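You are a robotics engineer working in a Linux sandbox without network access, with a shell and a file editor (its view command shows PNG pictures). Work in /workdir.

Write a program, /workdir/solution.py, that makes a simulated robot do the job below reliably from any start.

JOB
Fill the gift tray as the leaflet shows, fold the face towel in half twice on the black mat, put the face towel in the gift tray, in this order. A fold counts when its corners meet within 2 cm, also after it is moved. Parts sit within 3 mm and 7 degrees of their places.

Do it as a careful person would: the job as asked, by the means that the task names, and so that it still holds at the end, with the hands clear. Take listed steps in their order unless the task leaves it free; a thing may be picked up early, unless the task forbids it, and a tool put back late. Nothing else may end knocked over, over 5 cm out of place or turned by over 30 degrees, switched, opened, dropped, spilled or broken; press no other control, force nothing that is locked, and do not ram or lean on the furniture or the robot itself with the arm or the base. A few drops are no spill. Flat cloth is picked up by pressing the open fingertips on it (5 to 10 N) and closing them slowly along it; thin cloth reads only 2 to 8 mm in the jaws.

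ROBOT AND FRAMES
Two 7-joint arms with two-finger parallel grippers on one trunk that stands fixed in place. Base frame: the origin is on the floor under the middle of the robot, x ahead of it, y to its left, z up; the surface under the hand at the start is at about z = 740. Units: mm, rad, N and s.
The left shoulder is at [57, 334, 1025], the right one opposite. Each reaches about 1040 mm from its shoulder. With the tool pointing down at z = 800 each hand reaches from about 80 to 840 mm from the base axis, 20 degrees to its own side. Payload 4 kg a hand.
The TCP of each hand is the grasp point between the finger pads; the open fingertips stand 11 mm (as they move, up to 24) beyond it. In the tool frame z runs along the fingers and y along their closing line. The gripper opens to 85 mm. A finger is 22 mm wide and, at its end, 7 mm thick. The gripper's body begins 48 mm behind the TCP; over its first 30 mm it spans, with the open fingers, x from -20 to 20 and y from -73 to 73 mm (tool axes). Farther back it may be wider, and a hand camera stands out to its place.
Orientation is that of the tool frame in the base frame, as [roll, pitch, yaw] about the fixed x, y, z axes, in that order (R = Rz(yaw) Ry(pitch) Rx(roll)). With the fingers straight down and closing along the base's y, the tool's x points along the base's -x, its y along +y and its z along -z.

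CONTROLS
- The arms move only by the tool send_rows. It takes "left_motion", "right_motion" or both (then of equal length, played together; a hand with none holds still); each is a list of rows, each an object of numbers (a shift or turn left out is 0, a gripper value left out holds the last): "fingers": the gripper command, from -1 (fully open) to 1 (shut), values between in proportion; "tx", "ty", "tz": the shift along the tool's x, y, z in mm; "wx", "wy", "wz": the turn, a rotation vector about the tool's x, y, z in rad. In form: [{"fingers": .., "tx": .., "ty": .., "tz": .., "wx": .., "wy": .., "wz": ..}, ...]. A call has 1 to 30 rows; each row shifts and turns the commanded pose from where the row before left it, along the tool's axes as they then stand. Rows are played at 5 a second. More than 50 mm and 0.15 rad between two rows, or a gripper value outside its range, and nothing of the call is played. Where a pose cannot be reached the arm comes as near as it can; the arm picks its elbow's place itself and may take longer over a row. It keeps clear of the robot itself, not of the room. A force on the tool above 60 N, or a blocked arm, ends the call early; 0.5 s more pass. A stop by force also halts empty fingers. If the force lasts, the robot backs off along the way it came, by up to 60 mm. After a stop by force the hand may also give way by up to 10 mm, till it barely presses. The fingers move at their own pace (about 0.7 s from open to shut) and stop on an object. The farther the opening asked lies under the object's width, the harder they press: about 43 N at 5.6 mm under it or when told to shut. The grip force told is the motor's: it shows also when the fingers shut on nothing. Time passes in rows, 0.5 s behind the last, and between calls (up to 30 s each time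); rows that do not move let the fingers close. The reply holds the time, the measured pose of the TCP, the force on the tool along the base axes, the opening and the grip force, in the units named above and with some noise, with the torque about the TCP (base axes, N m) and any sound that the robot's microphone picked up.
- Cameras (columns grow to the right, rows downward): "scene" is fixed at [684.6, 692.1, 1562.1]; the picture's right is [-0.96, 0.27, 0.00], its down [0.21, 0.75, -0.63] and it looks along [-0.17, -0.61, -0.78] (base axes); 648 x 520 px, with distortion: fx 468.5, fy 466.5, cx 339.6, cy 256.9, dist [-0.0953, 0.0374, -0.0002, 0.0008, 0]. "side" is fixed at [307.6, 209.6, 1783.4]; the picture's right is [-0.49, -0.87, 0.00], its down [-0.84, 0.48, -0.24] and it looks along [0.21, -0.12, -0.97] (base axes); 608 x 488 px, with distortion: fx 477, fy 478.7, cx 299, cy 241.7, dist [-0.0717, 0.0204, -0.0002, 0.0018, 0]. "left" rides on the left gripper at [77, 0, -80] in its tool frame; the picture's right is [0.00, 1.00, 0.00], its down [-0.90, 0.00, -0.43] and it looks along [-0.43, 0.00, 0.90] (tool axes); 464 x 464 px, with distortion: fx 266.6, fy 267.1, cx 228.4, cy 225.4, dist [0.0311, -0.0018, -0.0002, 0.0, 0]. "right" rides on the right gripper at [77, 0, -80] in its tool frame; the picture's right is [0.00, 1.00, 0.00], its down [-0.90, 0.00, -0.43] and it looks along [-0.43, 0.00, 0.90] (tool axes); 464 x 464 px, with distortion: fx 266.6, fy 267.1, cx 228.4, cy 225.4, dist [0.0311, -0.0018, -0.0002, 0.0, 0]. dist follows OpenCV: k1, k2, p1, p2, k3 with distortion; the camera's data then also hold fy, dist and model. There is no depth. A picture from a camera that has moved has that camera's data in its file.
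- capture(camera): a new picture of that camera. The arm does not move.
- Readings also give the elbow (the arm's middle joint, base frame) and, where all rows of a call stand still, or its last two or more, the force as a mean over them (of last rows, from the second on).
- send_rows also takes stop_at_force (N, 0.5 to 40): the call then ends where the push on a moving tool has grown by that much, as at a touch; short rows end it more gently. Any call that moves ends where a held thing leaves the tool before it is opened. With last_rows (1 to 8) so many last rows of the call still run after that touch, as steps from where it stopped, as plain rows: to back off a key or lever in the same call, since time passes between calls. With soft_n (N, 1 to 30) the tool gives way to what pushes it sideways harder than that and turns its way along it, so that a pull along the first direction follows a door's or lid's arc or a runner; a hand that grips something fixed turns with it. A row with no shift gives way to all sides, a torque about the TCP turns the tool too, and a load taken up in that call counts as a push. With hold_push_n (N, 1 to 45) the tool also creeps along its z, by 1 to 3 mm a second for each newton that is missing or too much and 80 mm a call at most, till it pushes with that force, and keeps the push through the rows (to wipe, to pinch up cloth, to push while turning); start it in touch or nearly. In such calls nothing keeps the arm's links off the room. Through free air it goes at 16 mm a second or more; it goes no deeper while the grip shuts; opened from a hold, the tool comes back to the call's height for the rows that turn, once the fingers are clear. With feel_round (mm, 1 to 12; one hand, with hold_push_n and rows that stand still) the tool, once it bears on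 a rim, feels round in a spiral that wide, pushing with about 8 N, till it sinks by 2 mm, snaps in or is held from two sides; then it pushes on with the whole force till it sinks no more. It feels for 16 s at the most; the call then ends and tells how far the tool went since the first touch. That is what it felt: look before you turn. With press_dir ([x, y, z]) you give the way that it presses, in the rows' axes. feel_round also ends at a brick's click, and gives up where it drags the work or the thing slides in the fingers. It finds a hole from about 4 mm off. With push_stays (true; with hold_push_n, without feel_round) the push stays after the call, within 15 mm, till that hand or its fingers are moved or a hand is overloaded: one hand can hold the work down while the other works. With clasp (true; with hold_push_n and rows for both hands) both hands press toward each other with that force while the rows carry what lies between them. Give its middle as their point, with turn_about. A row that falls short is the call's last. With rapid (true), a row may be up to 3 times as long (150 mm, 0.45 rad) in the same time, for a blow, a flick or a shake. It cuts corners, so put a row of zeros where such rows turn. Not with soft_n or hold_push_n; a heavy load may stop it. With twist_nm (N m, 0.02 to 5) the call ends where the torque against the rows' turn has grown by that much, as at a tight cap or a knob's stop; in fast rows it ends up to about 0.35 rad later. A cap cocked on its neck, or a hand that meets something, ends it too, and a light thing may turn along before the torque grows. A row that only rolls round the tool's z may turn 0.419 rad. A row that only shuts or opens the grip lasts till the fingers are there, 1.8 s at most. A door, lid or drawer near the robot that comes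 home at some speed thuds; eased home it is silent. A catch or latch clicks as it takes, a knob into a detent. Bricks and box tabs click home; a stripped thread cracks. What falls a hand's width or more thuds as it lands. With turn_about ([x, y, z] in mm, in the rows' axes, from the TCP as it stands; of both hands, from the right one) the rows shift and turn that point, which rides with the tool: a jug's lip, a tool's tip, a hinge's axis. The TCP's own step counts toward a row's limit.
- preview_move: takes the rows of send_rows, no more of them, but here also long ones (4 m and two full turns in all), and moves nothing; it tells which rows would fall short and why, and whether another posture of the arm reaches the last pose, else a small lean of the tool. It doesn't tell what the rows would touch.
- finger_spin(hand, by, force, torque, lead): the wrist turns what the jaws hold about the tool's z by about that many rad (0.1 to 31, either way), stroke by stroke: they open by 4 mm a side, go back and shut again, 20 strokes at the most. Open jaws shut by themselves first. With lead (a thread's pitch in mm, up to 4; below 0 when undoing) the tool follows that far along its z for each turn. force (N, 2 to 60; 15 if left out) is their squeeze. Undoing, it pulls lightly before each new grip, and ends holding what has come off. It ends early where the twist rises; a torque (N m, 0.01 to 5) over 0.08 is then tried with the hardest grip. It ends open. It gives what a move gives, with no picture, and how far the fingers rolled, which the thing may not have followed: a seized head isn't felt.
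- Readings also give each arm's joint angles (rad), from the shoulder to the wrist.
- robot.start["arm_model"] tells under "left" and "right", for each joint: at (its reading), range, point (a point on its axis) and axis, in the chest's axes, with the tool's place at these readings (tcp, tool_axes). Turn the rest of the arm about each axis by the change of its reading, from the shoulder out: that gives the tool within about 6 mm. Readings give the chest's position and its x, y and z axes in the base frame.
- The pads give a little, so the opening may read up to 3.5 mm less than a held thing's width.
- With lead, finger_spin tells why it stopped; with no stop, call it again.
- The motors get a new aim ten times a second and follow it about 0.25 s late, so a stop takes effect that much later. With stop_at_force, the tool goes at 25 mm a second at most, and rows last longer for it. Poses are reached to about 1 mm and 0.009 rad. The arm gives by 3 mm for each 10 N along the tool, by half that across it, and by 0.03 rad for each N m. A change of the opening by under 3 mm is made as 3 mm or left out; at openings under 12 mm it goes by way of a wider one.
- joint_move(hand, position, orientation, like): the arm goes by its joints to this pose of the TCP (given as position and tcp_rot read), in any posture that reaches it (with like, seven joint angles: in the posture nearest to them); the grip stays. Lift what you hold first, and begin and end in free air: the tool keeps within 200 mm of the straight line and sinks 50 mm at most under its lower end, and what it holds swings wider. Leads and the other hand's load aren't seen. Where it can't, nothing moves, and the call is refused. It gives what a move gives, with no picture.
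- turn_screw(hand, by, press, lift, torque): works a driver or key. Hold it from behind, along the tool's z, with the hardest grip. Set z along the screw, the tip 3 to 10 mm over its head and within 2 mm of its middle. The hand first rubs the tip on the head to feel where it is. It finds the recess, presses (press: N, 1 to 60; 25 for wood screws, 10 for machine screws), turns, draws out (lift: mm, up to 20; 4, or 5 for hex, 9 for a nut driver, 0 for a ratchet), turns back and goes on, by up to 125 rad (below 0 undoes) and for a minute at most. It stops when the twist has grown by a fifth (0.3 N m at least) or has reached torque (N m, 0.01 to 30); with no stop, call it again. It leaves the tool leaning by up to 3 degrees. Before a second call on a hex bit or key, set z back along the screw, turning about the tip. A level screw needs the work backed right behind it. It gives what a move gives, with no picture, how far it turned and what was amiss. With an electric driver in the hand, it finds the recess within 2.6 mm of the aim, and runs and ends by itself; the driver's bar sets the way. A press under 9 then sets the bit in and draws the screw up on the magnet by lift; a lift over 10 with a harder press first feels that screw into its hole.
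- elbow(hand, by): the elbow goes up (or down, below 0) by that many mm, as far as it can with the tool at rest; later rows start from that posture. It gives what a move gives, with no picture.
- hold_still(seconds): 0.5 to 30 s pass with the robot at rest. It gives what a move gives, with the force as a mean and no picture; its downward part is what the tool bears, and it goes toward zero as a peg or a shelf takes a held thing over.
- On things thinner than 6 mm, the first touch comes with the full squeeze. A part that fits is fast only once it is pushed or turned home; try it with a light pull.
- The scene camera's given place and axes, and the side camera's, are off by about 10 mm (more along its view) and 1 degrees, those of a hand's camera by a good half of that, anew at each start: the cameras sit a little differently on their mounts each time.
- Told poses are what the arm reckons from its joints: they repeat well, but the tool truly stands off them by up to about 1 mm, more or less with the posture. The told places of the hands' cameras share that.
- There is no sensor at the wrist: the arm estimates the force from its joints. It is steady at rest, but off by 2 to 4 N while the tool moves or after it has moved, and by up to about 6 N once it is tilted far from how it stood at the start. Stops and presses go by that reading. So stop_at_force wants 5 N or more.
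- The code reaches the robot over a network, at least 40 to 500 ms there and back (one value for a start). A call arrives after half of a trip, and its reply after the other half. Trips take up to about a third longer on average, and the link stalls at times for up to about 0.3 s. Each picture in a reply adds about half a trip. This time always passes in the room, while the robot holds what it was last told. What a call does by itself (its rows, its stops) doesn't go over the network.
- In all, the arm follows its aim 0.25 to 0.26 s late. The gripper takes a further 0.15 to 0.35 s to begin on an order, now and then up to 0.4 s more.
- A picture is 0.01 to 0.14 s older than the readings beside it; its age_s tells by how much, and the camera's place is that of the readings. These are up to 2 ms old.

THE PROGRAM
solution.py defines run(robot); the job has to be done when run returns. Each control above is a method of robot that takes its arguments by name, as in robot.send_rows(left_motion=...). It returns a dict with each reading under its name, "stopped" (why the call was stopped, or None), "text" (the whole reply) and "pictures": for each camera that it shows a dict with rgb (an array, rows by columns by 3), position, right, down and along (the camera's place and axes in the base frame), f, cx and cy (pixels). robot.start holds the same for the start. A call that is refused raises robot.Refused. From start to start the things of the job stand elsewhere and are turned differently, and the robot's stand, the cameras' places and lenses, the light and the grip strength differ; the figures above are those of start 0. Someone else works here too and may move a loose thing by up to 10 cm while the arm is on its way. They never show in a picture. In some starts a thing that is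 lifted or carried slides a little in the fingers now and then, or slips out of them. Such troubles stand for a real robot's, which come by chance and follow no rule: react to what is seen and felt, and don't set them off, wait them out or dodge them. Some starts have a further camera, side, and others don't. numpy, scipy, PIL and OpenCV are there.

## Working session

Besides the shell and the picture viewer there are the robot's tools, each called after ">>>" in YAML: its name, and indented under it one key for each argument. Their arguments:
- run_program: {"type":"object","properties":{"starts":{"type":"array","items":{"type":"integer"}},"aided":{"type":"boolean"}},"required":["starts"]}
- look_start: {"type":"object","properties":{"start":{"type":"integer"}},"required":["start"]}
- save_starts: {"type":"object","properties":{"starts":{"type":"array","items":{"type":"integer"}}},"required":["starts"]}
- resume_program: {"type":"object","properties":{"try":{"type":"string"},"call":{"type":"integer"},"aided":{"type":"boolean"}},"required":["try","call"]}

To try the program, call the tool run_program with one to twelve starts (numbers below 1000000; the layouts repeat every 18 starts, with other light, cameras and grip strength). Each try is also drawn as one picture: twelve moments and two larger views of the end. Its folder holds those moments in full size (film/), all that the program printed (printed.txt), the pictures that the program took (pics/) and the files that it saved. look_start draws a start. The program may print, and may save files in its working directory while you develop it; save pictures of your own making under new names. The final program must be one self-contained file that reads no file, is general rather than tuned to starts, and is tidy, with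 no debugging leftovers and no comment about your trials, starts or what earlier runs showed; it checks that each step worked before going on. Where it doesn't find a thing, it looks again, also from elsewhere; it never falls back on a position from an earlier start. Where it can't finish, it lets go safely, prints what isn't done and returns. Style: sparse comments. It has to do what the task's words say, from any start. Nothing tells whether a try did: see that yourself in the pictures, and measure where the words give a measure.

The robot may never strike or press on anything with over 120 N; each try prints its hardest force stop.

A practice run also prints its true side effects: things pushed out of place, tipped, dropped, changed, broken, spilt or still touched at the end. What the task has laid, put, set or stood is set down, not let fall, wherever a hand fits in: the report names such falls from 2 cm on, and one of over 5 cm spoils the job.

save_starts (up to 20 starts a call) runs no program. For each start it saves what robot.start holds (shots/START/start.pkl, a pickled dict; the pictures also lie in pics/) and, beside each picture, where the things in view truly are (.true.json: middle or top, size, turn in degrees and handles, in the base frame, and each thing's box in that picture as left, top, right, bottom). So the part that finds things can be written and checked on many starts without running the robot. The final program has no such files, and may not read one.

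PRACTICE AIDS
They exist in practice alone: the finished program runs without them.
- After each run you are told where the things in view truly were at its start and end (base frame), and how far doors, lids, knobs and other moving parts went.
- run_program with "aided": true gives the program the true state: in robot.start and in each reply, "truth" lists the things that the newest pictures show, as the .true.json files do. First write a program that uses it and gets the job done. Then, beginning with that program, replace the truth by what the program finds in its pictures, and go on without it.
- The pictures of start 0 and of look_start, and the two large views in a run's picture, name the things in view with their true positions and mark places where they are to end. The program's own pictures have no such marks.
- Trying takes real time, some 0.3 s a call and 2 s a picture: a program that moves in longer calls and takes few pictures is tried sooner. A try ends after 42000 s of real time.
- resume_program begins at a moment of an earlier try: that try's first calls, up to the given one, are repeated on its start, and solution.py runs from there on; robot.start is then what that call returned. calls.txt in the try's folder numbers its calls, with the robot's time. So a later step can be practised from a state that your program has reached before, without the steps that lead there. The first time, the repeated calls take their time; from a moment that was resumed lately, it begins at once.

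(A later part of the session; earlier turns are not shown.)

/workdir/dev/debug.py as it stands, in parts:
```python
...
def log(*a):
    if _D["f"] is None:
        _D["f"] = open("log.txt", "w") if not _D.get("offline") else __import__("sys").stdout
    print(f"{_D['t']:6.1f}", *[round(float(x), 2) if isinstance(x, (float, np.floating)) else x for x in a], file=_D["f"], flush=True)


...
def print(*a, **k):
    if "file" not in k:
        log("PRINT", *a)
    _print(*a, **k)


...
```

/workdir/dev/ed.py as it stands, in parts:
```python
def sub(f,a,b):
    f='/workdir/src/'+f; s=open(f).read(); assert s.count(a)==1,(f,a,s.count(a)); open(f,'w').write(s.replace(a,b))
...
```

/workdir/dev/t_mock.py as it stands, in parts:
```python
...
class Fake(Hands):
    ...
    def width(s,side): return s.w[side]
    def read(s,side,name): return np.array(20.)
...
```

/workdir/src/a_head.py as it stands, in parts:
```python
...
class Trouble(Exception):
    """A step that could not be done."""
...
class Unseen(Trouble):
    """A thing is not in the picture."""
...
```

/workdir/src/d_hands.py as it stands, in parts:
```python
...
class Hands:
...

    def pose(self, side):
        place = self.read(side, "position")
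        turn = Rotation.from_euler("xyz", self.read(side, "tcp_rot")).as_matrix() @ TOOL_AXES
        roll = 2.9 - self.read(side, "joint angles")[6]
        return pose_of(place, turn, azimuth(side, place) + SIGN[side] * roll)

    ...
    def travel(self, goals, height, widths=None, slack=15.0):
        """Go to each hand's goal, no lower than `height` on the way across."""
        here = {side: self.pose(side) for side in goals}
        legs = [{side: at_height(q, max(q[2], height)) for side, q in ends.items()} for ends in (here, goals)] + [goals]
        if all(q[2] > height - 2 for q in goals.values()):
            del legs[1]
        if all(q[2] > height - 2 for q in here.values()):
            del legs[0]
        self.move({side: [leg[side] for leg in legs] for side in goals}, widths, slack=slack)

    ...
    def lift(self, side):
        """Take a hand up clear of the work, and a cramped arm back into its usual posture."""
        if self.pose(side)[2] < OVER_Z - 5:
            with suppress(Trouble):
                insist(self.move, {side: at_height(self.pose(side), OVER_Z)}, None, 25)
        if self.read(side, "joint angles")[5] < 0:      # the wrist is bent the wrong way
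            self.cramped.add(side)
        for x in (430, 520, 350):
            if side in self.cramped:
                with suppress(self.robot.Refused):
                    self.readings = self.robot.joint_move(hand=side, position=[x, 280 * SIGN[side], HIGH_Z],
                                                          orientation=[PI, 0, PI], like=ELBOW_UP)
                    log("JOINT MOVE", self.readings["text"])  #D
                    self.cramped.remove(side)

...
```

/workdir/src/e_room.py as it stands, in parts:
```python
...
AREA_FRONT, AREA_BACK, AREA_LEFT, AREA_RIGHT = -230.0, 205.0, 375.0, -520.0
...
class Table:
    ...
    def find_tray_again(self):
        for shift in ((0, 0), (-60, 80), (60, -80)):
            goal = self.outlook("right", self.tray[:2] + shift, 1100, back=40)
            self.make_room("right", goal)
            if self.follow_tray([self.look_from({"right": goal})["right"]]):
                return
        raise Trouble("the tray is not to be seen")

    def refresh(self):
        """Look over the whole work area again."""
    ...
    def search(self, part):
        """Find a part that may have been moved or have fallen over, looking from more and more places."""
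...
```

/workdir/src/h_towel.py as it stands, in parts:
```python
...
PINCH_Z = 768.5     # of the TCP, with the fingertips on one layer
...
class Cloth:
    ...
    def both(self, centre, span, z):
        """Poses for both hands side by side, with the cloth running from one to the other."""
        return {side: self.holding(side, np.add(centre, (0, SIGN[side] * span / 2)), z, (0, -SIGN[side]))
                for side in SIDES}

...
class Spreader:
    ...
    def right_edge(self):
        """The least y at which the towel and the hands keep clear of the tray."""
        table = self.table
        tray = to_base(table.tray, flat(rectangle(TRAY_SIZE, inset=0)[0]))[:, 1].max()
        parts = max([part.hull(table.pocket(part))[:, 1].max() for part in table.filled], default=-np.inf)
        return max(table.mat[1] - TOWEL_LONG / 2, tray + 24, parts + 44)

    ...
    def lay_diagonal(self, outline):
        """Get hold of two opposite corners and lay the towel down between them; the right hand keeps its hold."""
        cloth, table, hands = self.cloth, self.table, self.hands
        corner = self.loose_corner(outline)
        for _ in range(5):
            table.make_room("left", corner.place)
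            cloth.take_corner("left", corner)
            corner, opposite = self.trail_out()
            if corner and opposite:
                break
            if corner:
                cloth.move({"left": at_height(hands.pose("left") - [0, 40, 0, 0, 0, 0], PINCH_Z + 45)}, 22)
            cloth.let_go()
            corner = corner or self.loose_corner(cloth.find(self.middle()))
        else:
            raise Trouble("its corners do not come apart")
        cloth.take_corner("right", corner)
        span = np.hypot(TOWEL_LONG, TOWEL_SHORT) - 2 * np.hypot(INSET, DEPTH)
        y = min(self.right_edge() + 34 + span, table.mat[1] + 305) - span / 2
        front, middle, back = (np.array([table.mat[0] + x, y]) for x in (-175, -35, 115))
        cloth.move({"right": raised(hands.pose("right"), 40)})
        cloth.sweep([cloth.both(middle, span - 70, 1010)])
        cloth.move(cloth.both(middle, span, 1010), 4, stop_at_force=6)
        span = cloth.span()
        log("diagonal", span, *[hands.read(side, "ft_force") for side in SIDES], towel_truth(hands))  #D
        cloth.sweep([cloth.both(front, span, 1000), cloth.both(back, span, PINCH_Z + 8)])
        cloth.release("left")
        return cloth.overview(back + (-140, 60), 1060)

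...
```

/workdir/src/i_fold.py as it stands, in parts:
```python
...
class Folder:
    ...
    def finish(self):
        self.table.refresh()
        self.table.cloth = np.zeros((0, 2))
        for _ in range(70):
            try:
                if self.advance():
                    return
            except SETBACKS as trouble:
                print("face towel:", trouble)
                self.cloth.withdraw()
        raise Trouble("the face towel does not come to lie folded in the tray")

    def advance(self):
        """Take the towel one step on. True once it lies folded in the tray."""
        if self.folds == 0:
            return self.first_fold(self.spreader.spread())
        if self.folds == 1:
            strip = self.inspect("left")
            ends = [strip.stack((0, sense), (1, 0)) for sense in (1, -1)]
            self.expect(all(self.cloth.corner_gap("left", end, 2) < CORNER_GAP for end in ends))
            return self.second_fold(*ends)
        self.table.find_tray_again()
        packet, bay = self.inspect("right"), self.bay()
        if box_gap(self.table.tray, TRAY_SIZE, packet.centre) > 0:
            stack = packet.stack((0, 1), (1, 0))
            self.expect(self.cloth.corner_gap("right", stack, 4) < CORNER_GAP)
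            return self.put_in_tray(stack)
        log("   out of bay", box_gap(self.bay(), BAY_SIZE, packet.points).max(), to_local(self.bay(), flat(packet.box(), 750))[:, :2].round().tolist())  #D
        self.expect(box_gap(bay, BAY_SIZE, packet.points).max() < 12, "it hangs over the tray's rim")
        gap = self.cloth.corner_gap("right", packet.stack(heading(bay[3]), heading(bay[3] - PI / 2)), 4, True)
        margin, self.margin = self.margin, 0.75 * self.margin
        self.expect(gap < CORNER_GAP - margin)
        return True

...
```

```bash
cd /workdir && python - <<'E'
import glob,re
for f in sorted(glob.glob('runs/039_start*/moves.txt')+glob.glob('runs/04[0-3]_start*/moves.txt')):
    ep={}; out=[]
    for l in open(f):
        m=re.search(r' j \[(.*?)\]',l)
        if not m: continue
        j=[float(x) for x in m.group(1).split(',')]; w=l.split(); t=float(w[1]); s=w[2]
        p=[round(float(x)) for x in re.search(r'\[(.*?)\]',l).group(1).split()][:3]
        if abs(j[0])>1.7:
            e=ep.setdefault(s,[s,t,t,0,p,j[1]]); e[2]=t; e[3]=max(e[3],abs(j[0]))
        elif s in ep: out.append(ep.pop(s))
    out+=ep.values()
    if out: print(f.split('/')[1],[(e[0][0],round(e[1]),round(e[2]),round(e[3],1),e[4],round(e[5],1)) for e in out])
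E
```

```text
041_start116 [('r', 582, 752, 3.0, [519, -160, 880], -0.7), ('r', 789, 789, 2.0, [378, -315, 1180], -0.5), ('r', 856, 874, 3.1, [425, -32, 962], -1.0), ('l', 1015, 1015, 1.7, [286, 70, 912], 0.4), ('r', 1301, 1327, 3.1, [425, -31, 964], -0.9), ('r', 1523, 1665, 3.1, [415, -164, 880], -0.5)]
041_start117 [('l', 281, 302, 2.4, [281, 282, 916], -0.1), ('r', 708, 774, 3.1, [528, -124, 879], -0.8), ('r', 976, 1144, 3.1, [406, -141, 879], -0.5), ('r', 1575, 1590, 3.1, [401, -301, 1100], -0.3)]
041_start120 [('r', 550, 618, 3.1, [533, -60, 880], -1.0)]
042_start128 [('r', 672, 718, 3.1, [400, -275, 1100], -0.3), ('r', 953, 981, 3.1, [400, -274, 1100], -0.3), ('r', 1286, 1333, 3.1, [400, -274, 1100], -0.3)]
042_start134 [('r', 651, 730, 3.0, [400, -327, 1100], -0.4), ('r', 804, 808, 3.1, [427, -32, 963], -0.9), ('r', 1169, 1246, 3.0, [395, -326, 1100], -0.3), ('r', 1320, 1338, 3.1, [426, -32, 963], -1.0), ('r', 1753, 1834, 3.0, [392, -326, 1100], -0.4)]
042_start135 [('l', 252, 269, 2.3, [282, 283, 915], -0.1), ('r', 575, 879, 3.1, [309, -124, 880], -0.4), ('l', 1188, 1323, 3.1, [390, 235, 1010], -0.3), ('r', 1258, 1287, 3.1, [305, -132, 880], -0.4), ('r', 1786, 1874, 3.1, [512, -122, 880], -0.8)]
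043_start140 [('l', 2, 148, 3.1, [430, 214, 1130], -0.7), ('l', 325, 363, 3.1, [281, 353, 853], -0.4)]
```

```bash
cd /workdir && cat dev/t_mock.py | head -60; python - <<'E'
import glob,re,numpy as np
seen={}
for f in sorted(glob.glob('runs/0[34]*_start*/log.txt')):
    s=int(re.search(r'start(\d+)',f).group(1))
    for l in open(f):
        if 'calibrated' in l:
            a=re.findall(r'\[(.*?)\]',l)
            seen[s%18]=[np.array(a[0].split(),float),np.array(a[1].split(),float)]
            break
for k,(m,t) in sorted(seen.items()):
    c,s=np.cos(t[3]),np.sin(t[3])
    cs=np.array([t[:2]+np.array([c,s])*a*152.75+np.array([-s,c])*b*96 for a in(-1,1) for b in (-1,1)])
    top=cs[cs[:,1].argmax()]-m[:2]
    print(k,m[:2].round(),(t[:2]-m[:2]).round(),round(np.rad2deg(t[3])),top.round())
E
```

```text
# kinematic dry run of the fold code with a drawn towel
exec(open('/workdir/dev/lab.py').read())
log_call=lambda *a:None; log_capture=lambda *a:None; towel_truth=lambda *a:""
class Fake(Hands):
    def __init__(s):
        s.q={"left":pose((450,300),1050),"right":pose((450,-300),1050,-0.3)}; s.w={k:85. for k in SIDES}; s.mount={k:np.zeros(6) for k in SIDES}; s.box=None; s.cramped=set()
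    def pose(s,side): return s.q[side].copy()
    def width(s,side): return s.w[side]
    def read(s,side,name): return np.array(20.)
    def play(s,paths,widths=None,slack=15,**o):
        for side,p in paths.items():
            rows=s.rows(side,p,(widths or {}).get(side))
            for r in rows: assert norm([r['tx'],r['ty'],r['tz']])<50 and norm([r['wx'],r['wy'],r['wz']])<0.15
            for q in p:
                roll=SIGN[side]*(q[3]-azimuth(side,q))
                if not -0.2<roll<5.8: print('ROLL',side,roll)
            s.q[side]=p[-1]
            if 'fingers' in rows[-1]: s.w[side]=max((1-rows[-1]['fingers'])*42.5,5)
        return 'stop_at_force' in o
    def look(s,side):
        q=s.q[side]; R=turn_of(q)@TOOL_AXES
        p=dict(position=q[:3]+R@[77,0,-80],right=R@[0,1,0],down=R@[-.9026,0,-.4305],along=R@[-.4305,0,.9026],f=266.,cx=230.,cy=230.,rgb=np.full((464,464,3),90,np.uint8))
        v=View(p,np.zeros(6),85); c,size=s.box
        cv2.fillConvexPoly(p['rgb'],cv2.convexHull(v.project(to_base(c,flat(rectangle(size,inset=0)[0]))).round().astype(np.int32)),(220,205,90))
        return View(p,s.mount[side],s.w[side])
Table.find_tray_again=lambda s:None; Table.follow_tray=lambda *a,**k:True
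for yaw in np.arange(-3,3.2,1.0):
    h=Fake(); t=Table(h); t.mat=pose((500,50),742); t.tray=pose((520,-300),770,yaw); t.filled=list(PARTS); t.places={p:t.pocket(p) for p in PARTS}
    f=Folder(t); f.folds,f.place=1,np.array([440.,80]); h.box=(pose((440,80),750),(128,360))
    f.advance(); h.box=(pose((440,10),758),(128,186)); f.advance(); f.advance()
    h.box=(pose(f.bay(),758,yaw),(186,128)); print(yaw,f.advance(),h.q['right'])
0 [576. 130.] [  -2. -266.] 274 [  83. -107.]
1 [575. -19.] [  52. -373.] 357 [ -96. -269.]
2 [425. -19.] [  15. -255.] 22 [ 120. -108.]
3 [526. 130.] [  -4. -230.] 266 [-91. -72.]
4 [574. 129.] [  18. -391.] 176 [-128. -285.]
5 [575.  79.] [   4. -284.] 199 [ 116. -143.]
6 [526.  79.] [  16. -306.] 170 [-117. -184.]
7 [526. -21.] [  21. -255.] 133 [-13. -77.]
8 [426. -20.] [  14. -312.] 343 [-105. -176.]
9 [425.  30.] [  18. -331.] 178 [-130. -229.]
10 [525.  81.] [   2. -316.] 285 [  56. -144.]
11 [575.  30.] [   9. -268.] 77 [-51. -98.]
12 [425. -20.] [ -25. -248.] 279 [ 46. -82.]
13 [575. 130.] [  -8. -280.] 311 [ -36. -101.]
14 [425.  80.] [  29. -268.] 233 [ 46. -89.]
15 [475. -19.] [ -11. -322.] 233 [   4. -142.]
16 [574.  31.] [  -5. -258.] 29 [  82. -100.]
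17 [526.  81.] [  15. -288.] 115 [  39. -109.]
```

```bash
cd /workdir && python - <<'E'
exec(open('/workdir/dev/ed.py').read())
sub('h_towel.py','''        y = min(self.right_edge() + 34 + span, table.mat[1] + 305) - span / 2
        front, middle, back = (np.array([table.mat[0] + x, y]) for x in (-175, -35, 115))
''','''        limit = table.mat[1] + AREA_LEFT - 65
        right = np.clip(limit - span, self.right_edge() + 12, self.right_edge() + 34)
        room = min(limit - right, span)
        front, middle, back = (np.array([table.mat[0] + x, right + room / 2]) for x in (-175, -35, 115))
''')
sub('h_towel.py','cloth.both(back, span, PINCH_Z + 8)])','cloth.both(back, min(span, room), PINCH_Z + 8)])')
sub('e_room.py','raise Trouble("the tray is not to be seen")','raise Unseen("the tray is not to be seen")')
sub('i_fold.py','''        self.table.refresh()
        self.table.cloth''','''        self.table.cloth''')
sub('i_fold.py','''        if self.folds == 0:
            return self.first_fold''','''        if self.folds != 1:
            with suppress(Unseen):      # the towel may hide the tray
                self.table.find_tray_again()
        if self.folds == 0:
            return self.first_fold''')
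sub('i_fold.py','''        self.table.find_tray_again()
        packet, bay''','''        packet, bay''')
sub('d_hands.py','''    def pose(self, side):
''','''    def is_twisted(self, side):
        """Whether the shoulder has swung round towards the end of its range."""
        return abs(self.read(side, "joint angles")[0]) > 1.8

    def pose(self, side):
''')
sub('d_hands.py','''        here = {side: self.pose(side) for side in goals}
''','''        for side in filter(self.is_twisted, goals):
            self.lift(side)
        here = {side: self.pose(side) for side in goals}
''')
sub('d_hands.py','''        if self.read(side, "joint angles")[5] < 0:      # the wrist is bent the wrong way
''','''        if self.is_twisted(side) or self.read(side, "joint angles")[5] < 0:     # or the wrist is bent the wrong way
''')
sub('d_hands.py','''log("JOINT MOVE", self.readings["text"])  #D''','''log("JOINT MOVE", side, x, self.read(side, "joint angles"), self.width(side), self.readings["stopped"])  #D''')
E
grep -n "def test_drop" -A6 dev/debug.py; sed -i 's/    def read(s,side,name): return np.array(20.)/    def read(s,side,name): return np.ones(7) if "joint" in name else np.array(20.)/' dev/t_mock.py; dev/mk.sh; python dev/t_mock.py 2>&1 | grep -c True; cat dev/mk.sh
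```

```text
69:def test_drop(filler, side, part):
70-    pass
71-
72-
73-def towel_truth(hands=None):
74-    if hands is not None:
75-        r = hands.robot.capture(camera="scene")
7
#!/bin/bash
# mk.sh [extra files]: development build;  mk.sh final: clean build
cd /workdir
if [ "$1" = final ]; then cat src/*.py | grep -v '#D$' > solution.py; else cat src/*.py dev/debug.py "$@" > solution.py; fi
python -m py_compile solution.py && rm -rf __pycache__
```

```bash
cd /workdir && cat src/b_view.py src/g_cloth.py
```

```text
# ---------------------------------------------------------------- pictures

def band(x, low, high, soft):
    return np.clip(np.minimum(x - low, high - x) / soft + 0.5, 0, 1)


def sample(image, uv):
    uv = np.asarray(uv, np.float32)
    grid = uv if uv.ndim == 3 else uv.reshape(1, -1, 2)
    found = cv2.remap(image, grid, None, cv2.INTER_LINEAR, borderMode=cv2.BORDER_CONSTANT)
    return found.reshape(uv.shape[:-1] + image.shape[2:])


class View:
    """A hand camera's picture. `mount` is that camera's shift and turn from its told place."""

    def __init__(self, picture, mount, opening, gain=1.0):
        self.mount = mount
        self.told_eye = np.array(picture["position"], float)
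        self.told_axes = np.array([picture["right"], picture["down"], picture["along"]], float)
        self.lens = np.array([[picture["f"], 0, picture["cx"]],
                              [0, picture.get("fy", picture["f"]), picture["cy"]], [0, 0, 1.0]])
        self.dist = np.array(picture.get("dist", np.zeros(5)), float)
        self.rgb = cv2.GaussianBlur((picture["rgb"] / 255 * gain).astype(np.float32), (0, 0), 0.6)
        self.clear = self.past_fingers(self.rgb.shape[:2], opening)
        self.hue, self.sat, self.val = cv2.split(cv2.cvtColor(self.rgb, cv2.COLOR_RGB2HSV))
        self.tints = {}

    def past_fingers(self, shape, opening):
        """1 where the gripper does not block the view."""
        inner = opening / 250
        finger = np.array([[inner - 0.05, 0.2], [inner, 0.13], [inner + 0.16, 0.13], [inner + 0.45, 0.4],
                           [2, 0.4], [2, 2], [0, 2], [0, 0.66], [inner - 0.05, 0.66], [inner - 0.02, 0.45],
                           [inner - 0.05, 0.33]])
        clear = np.zeros(shape, np.float32)
        clear[2:-2, 2:-2] = 1
        for side in (1, -1):
            corners = finger * [side, 1] * np.diag(self.lens)[:2] + self.lens[:2, 2]
            cv2.fillPoly(clear, [corners.astype(np.int32)], 0)
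        return clear

    @property
    def eye(self):
        return self.told_eye + self.mount[:3] @ self.told_axes

    @property
    def axes(self):
        return Rotation.from_rotvec(self.mount[3:]).as_matrix() @ self.told_axes

    def project(self, points):
        seen = (np.asarray(points, float) - self.eye) @ self.axes.T
        x, y = np.moveaxis(np.clip(seen[..., :2] / np.maximum(seen[..., 2:], 1e-3), -1.6, 1.6), -1, 0)
        k1, k2, p1, p2, k3 = self.dist
        r2 = x * x + y * y
        gain = 1 + r2 * (k1 + r2 * (k2 + r2 * k3))
        bent = np.stack([x * gain + 2 * p1 * x * y + p2 * (r2 + 2 * x * x),
                         y * gain + 2 * p2 * x * y + p1 * (r2 + 2 * y * y)], -1)
        return bent * np.diag(self.lens)[:2] + self.lens[:2, 2]

    def on_plane(self, uv, z):
        ideal = cv2.undistortPoints(np.asarray(uv, float).reshape(-1, 1, 2), self.lens, self.dist)[:, 0]
        rays = flat(ideal, 1.0) @ self.axes
        return self.eye + rays * (z - self.eye[2]) / np.minimum(rays[:, 2:], -0.05)

    def sees(self, points):
        return sample(self.clear, self.project(points)) > 0.99

    def without(self, bodies):
        """This view with what lies behind the hulls of some point sets left out."""
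        view = copy(self)
        view.clear = self.clear.copy()
        for points in bodies:
            hull = cv2.convexHull(np.round(self.project(points)).astype(np.int32))
            cv2.fillConvexPoly(view.clear, hull, 0)
            cv2.polylines(view.clear, [hull], True, 0, 3)
        return view

    def tint(self, low, high, sat, val=0.12):
        """0 to 1: how well each pixel lies in a range of hues, in degrees."""
        key = (low, high, sat, val)
        if key not in self.tints:
            hue = (self.hue - low + 30) % 360 - 30
            self.tints[key] = band(hue, 0, high - low, 4) * band(self.sat, sat, 9, 0.1) * band(self.val, val, 9, 0.06)
        return self.tints[key]


class Grid:
    """A plan of the table."""

    def __init__(self, low, high, cell):
        self.low, self.cell = np.array(low, float), cell
        xs, ys = (np.arange(a, b, cell) for a, b in zip(low, high))
        self.xy = np.stack(np.meshgrid(xs, ys), -1)

    def plan(self, views, image_of, z):
        """Mean of the views' images on the plane at z, and where any of them sees it."""
        total = count = 0
        for view in views:
            uv = view.project(flat(self.xy, z))
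            seen = sample(view.clear, uv) > 0.99
            total, count = total + sample(image_of(view), uv) * seen, count + seen
        return (total / np.maximum(count, 1)).astype(np.float32), count > 0

    def cells(self, xy):
        return (np.asarray(xy, float) - self.low) / self.cell


def white_balance(view):
    """The gains for red, green and blue that make the table's grey neutral."""
    points = flat(Grid((200, -380), (750, 380), 6).xy.reshape(-1, 2), TABLE_Z)
    pixels = sample(view.rgb, view.project(points))[view.sees(points)]
    gain = np.ones(3)
    for limit in (0.36, 0.16, 0.1):
        tinted = pixels * gain
        grey = pixels[(np.ptp(tinted, axis=1) < limit * tinted.max(1)) & (pixels.max(1) < 0.97)]
        if len(grey) > 200:
            grey = grey[grey.max(1) > 0.6 * np.percentile(grey.max(1), 90)]
            gain = np.median(grey.mean(1, keepdims=True) / grey, axis=0)
    return gain


def find_rectangle(grid, likeness, size, yaws):
    """Best (score, place, yaw) of a rectangle that is like the thing inside and unlike it round about."""
    span = np.arange(-(n := int(np.hypot(*size) / 2 / grid.cell) + 6), n + 1) * grid.cell
    offsets = np.stack(np.meshgrid(span, span), -1)
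    best = (-np.inf, None, None)
    for yaw in yaws:
        gap = box_gap(pose((0, 0), 0, yaw), size, offsets)
        inside, rim, ring = gap < 0, (gap < 0) & (gap > -25), (gap > 3) & (gap < 25)
        kernel = (inside / inside.sum() + rim / rim.sum() - ring / ring.sum()) / 3
        score = cv2.filter2D(likeness, -1, kernel.astype(np.float32), borderType=cv2.BORDER_CONSTANT)
        at = np.unravel_index(score.argmax(), score.shape)
        if score[at] > best[0]:
            best = (float(score[at]), grid.xy[at], yaw)
    return best


def find_edges(view, image, points, tangents, outward, reach):
    """Where `image` rises most in the outward direction near each outline point.

    Returns the places in the picture, the normals there and the strength of each edge, NaN if it is hidden.
    """
    uv = view.project(points)
    normal = unit(across(view.project(points + tangents) - uv))
    normal *= np.sign(np.sum(normal * (view.project(points + outward) - uv), 1))[:, None]
    steps = np.arange(-reach - 1.5, reach + 1.6, 0.5)
    line = uv[:, None] + normal[:, None] * steps[:, None]
    profile = sum(sample(image, line + side * across(normal)[:, None]) for side in (-1, 0, 1)) / 3
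    rise = profile[:, 4:] - profile[:, :-4]
    rise = norm(rise) if rise.ndim == 3 else rise
    index = np.argmax(rise[:, 1:-1] * (1 - 0.4 * (steps[3:-3] / reach) ** 2), 1) + 1
    before, peak, after = (rise[np.arange(len(uv)), index + k] for k in (-1, 0, 1))
    shift = np.clip((after - before) / np.maximum(2 * (2 * peak - before - after), 1e-6), -1, 1)
    strength = np.where(sample(view.clear, line).min(1) > 0.99, peak * (peak >= np.maximum(before, after)), np.nan)
    return uv + normal * (steps[index + 2] + shift / 2)[:, None], normal, strength


def fit_outline(views, outline, start, spread, reaches, mount_spread=None):
    """Move a thing's pose until its outline lies on the pictures' edges.

    outline(view, pose) yields (image, points, tangents, outward), the vectors in the thing's frame.
    With mount_spread the camera's mount is fitted too. Returns the pose and the share of the
    visible outline that lies on an edge.
    """
    mount = views[0].mount
    free = 6 if mount_spread is None else 12
    prior = np.r_[start, mount][:free]
    scale = np.r_[spread, () if mount_spread is None else mount_spread]
    state, visible = np.zeros(free), 0

    def apply(x):
        values = prior + x * scale
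        if free > 6:
            mount[:] = values[6:]
        return values[:6]

    def misses(x):
        q = apply(x)
        return np.concatenate([np.sum((view.project(to_base(q, points)) - edge) * normal, 1)
                               for view, points, edge, normal, _ in matches])

    for reach in reaches:
        q, matches, visible = apply(state), [], 0
        turn = turn_of(q)
        for view in views:
            for image, points, tangents, outward in outline(view, q):
                if not len(points):
                    continue
                placed = to_base(q, points)
                edge, normal, strength = find_edges(view, image, placed, tangents @ turn.T,
                                                    outward @ turn.T, reach)
                found = strength > 0.025
                visible += np.isfinite(strength).sum()
                matches.append((view, points[found], edge[found], normal[found], strength[found]))
        if sum(len(match[1]) for match in matches) < 12:
            return apply(np.zeros(free)), 0.0
        weight = np.sqrt(np.minimum(np.concatenate([match[4] for match in matches]) / 0.1, 1))
        soft = reach / 4

        def cost(x):
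            miss = misses(x) / soft
            return np.r_[weight * soft * np.sign(miss) * np.sqrt(np.log1p(miss ** 2)), x * 0.7]

        state = least_squares(cost, state, method="lm", max_nfev=8 * free).x
    return apply(state), float(np.sum(np.abs(misses(state)) < 1.2) / max(visible, 1))


# ---------------------------------------------------------------- the towel in pictures

TOWEL_SHORT, TOWEL_LONG = 250.0, 350.0
CLOTH_Z = 746.0


@dataclass(frozen=True)
class Corner:
    place: np.ndarray
    inward: np.ndarray
    flaw: float     # 0 for a sharp right angle with straight sides, over 4 for a poor one
    angle: float = PI / 2
    held_by: str = None


def towel_image(view):
    """0 to 1: how much of each pixel is towel."""
    yellow, chroma = view.tint(*TOWEL_TINT), view.sat * view.val
    usual = np.median(chroma[yellow > 0.9]) if (yellow > 0.9).any() else 1.0
    not_wood = band(1 - view.rgb[..., 2] / (view.rgb[..., 1] + 1e-3), 0.32, 9, 0.06)
    return band(view.hue, *TOWEL_TINT[:2], 4) * np.minimum(chroma / min(0.8 * usual, 0.3), not_wood)


class Outline:
    """The towel's outline on the plane at z, counterclockwise, a point to every 2 mm."""

    def __init__(self, view, centre, z=CLOTH_Z):
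        self.view, self.z = view, z
        grid = Grid(np.subtract(centre, 400), np.add(centre, 400), 1.6)
        towel, seen = grid.plan([view], towel_image, z)
        contours = cv2.findContours((towel > 0.5).astype(np.uint8), cv2.RETR_EXTERNAL, cv2.CHAIN_APPROX_NONE)[0]
        cells = max(contours, key=cv2.contourArea, default=np.zeros((1, 1, 2), np.int32))
        self.area = cv2.contourArea(cells) * grid.cell ** 2
        if self.area < 2500:
            raise Unseen("it is not to be seen")
        cells = cells[::-1 if cv2.contourArea(cells, True) < 0 else 1, 0]
        ring = gaussian_filter1d(grid.low + cells * grid.cell, 1.2, axis=0, mode="wrap")
        run = np.r_[0, np.cumsum(norm(np.diff(ring, axis=0)))]
        self.points = np.stack([np.interp(np.arange(0, run[-1], 2.0), run, column) for column in ring.T], -1)
        seen = cv2.erode(seen.astype(np.uint8), np.ones((5, 5)))
        self.seen = sample(seen.astype(np.float32), grid.cells(self.points)) > 0.99
        self.centre = self.points.mean(0)

    def corners(self):
        points, count = self.points, len(self.points)
        back, ahead = (unit(np.roll(points, shift, 0) - points) for shift in (9, -9))
        sharpness = np.where(np.sum(across(ahead) * back, 1) > 0, np.sum(back * ahead, 1), -1)
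        found = []
        for i in np.flatnonzero((sharpness == maximum_filter1d(sharpness, 17, mode="wrap")) & (sharpness > -0.75)):
            arms = [(i + sense * np.arange(4, 21)) % count for sense in (-1, 1)]
            if not self.seen[i]:
                continue
            middles = [points[arm].mean(0) for arm in arms]
            ways = [unit(points[arm[9:]].mean(0) - points[arm[:8]].mean(0)) for arm in arms]
            bent = sum(np.std(points[arm] @ across(way)) for arm, way in zip(arms, ways))
            angle = np.arccos(np.clip(ways[0] @ ways[1], -1, 1))
            normals = across(np.array(ways))
            meet = np.linalg.lstsq(normals, np.sum(normals * middles, 1), rcond=0.1)[0]
            blunt = norm(meet - points[i])
            inward = unit(middles[0] + middles[1] - 2 * points[i]) if blunt > 6 else unit(ways[0] + ways[1])
            found.append(Corner(meet if blunt < 6 else points[i] - inward, inward,
                                abs(angle - PI / 2) / 0.17 + bent / 0.7 + max(blunt - 2, 0) / 1.5, angle))
        return sorted(found, key=lambda corner: corner.flaw)

    def corner_near(self, xy, within):
        near = [corner for corner in self.corners() if norm(corner.place - xy) < within]
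        return min(near, key=lambda corner: corner.flaw + norm(corner.place - xy) * 4 / within, default=None)

    def edge_share(self, start, end):
        """How much of the way between two places runs along an edge of the cloth that is in view."""
        way = unit(end - start)
        along, aside = np.arange(40, norm(end - start) - 40, 3.0), np.arange(-16, 16.1, 1.0)
        uv = self.view.project(flat(start + along[:, None, None] * way + aside[:, None] * across(way), self.z + 3))
        shade = gaussian_filter1d(np.log(sample(self.view.rgb, uv).sum(-1) + 0.1), 1.5, axis=0)
        slope = np.abs(shade[:, 3:] - shade[:, :-3])
        seen = sample(self.view.clear, uv).min(1) > 0.99
        total = 0 * slope[0]
        for row in np.minimum(slope[seen] / 0.1, 1):
            total = np.maximum(total, maximum_filter1d(total, 3) - 0.3) + row
        return total.max() / max(seen.sum(), 40)

    def box(self):
        """The four corners of the smallest rectangle round it: near right, far right, far left, near left."""
        corners = cv2.boxPoints(cv2.minAreaRect(self.points.astype(np.float32))).astype(float)
        return corners[np.argsort(angle_of(corners - corners.mean(0)))]

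    def axes(self):
        """The directions of its box, away from the robot and to the left, and its size along them."""
        box = self.box()
        sides = np.array([box[1] - box[0], box[3] - box[0]])
        return unit(sides), norm(sides)

    def reach(self, origin, way, within=12.0):
        """How far the cloth reaches from a place in a direction; NaN if its edge there is not in view."""
        offsets = self.points[self.seen] - origin
        ahead = offsets[np.abs(offsets @ across(way)) < within] @ way
        ahead = ahead[ahead > max(ahead.max(initial=0) - 8, 10)]
        return np.median(ahead) if len(ahead) > 3 else np.nan

    def width(self, origin, way):
        return self.reach(origin, way) + self.reach(origin, -way)

    def square_corner(self, near, ways):
        """Where two edges meet near a place, given the directions in which they face."""
        inside = near - 36 * np.sum(ways, 0)
        misses = np.nan_to_num([self.reach(inside, way, 14) - 36 for way in ways])
        return near + (misses * (np.abs(misses) < 25)) @ np.array(ways)

    def stack(self, *ways):
        """The corner from which the edges run in about those directions."""
        axes, box = self.axes()[0], self.box()
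        ways = np.array([max([*axes, *-axes], key=np.asarray(way).dot) for way in ways])
        return Stack(self.square_corner(box[np.argmin(box @ ways.sum(0))], -ways), ways)


class Stack:
    """The layers' corners near a place, from which `ways` run along the towel's end and its open side."""

    def __init__(self, place, ways):
        self.place, self.ways, self.grid = place, ways, Grid((-22, -22), (86, 86), 1.0)
        self.xy = place + self.grid.xy @ ways

    def plan(self, view, z):
        """On the plane at z: the shading, where towel is seen, and where the view is clear."""
        uv = view.project(flat(self.xy, z))
        red, green, blue = np.moveaxis(sample(view.rgb, uv), -1, 0)
        clear = sample(view.clear, uv) > 0.99
        yellow = cv2.GaussianBlur((2 * green - red - blue) / (green + 0.02), (0, 0), 1)
        towel = clear & (yellow > 0.66 * np.median(yellow[clear & (self.grid.xy.min(-1) > 15)]))
        return np.log(np.maximum(green - blue / 2, 0) + 0.05), towel.astype(np.uint8), clear.astype(np.uint8)

    def cover(self, views, z):
        """The patch of the plane at z that all the views show as towel."""
        _, towel, clear = np.sum([self.plan(view, z) for view in views], 0)
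        cover = cv2.morphologyEx((towel >= np.maximum(clear, 1)).astype(np.uint8), cv2.MORPH_OPEN, np.ones((3, 3)))
        patches = cv2.connectedComponents(cover)[1]
        return patches == np.bincount(patches[cover > 0]).argmax()

    def tips(self, views, z):
        cover = self.cover(views, z)
        return self.xy[cover][np.argmin(self.grid.xy[cover] @ [(1, 0.5), (0.5, 1)], 0)]

    def corners(self, view, z):
        """The corners in a view from above: places from which two steps in the shading run."""
        shade, towel, clear = self.plan(view, z)
        valid = cv2.erode(clear, np.ones((15, 15))) * cv2.dilate(towel, np.ones((5, 5)))
        detail = cv2.GaussianBlur(shade, (0, 0), 0.8) - cv2.GaussianBlur(shade, (0, 0), 3)
        rise = np.stack(np.gradient(detail)[::-1], -1) * valid[..., None]

        def step(way, inward):
            steps = np.clip(rise @ inward / 0.015, -1, 1).astype(np.float32)
            return np.mean([sample(steps, self.grid.cells(self.grid.xy + run * way)) for run in range(2, 22)], 0)

        arms = [np.max([step(way, sense * across(way)) for way in heading(angle + np.linspace(-0.4, 0.4, 11))], 0)
                for angle, sense in ((0, 1), (PI / 2, -1))]
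        score = cv2.GaussianBlur(np.minimum(*arms), (0, 0), 1)
        self.score = score  #D
        peaks = (score == cv2.dilate(score, np.ones((5, 5)))) & (score > 0.7 * score.max())
        cover = self.cover([view], z)
        jutting = (cover * valid > 0) & (cv2.GaussianBlur(cover.astype(np.float32), (0, 0), 2.5) < 0.46)
        return np.vstack([self.xy[peaks | (jutting & (self.grid.xy.max(-1) < 45))], self.tips([view], z)])
```

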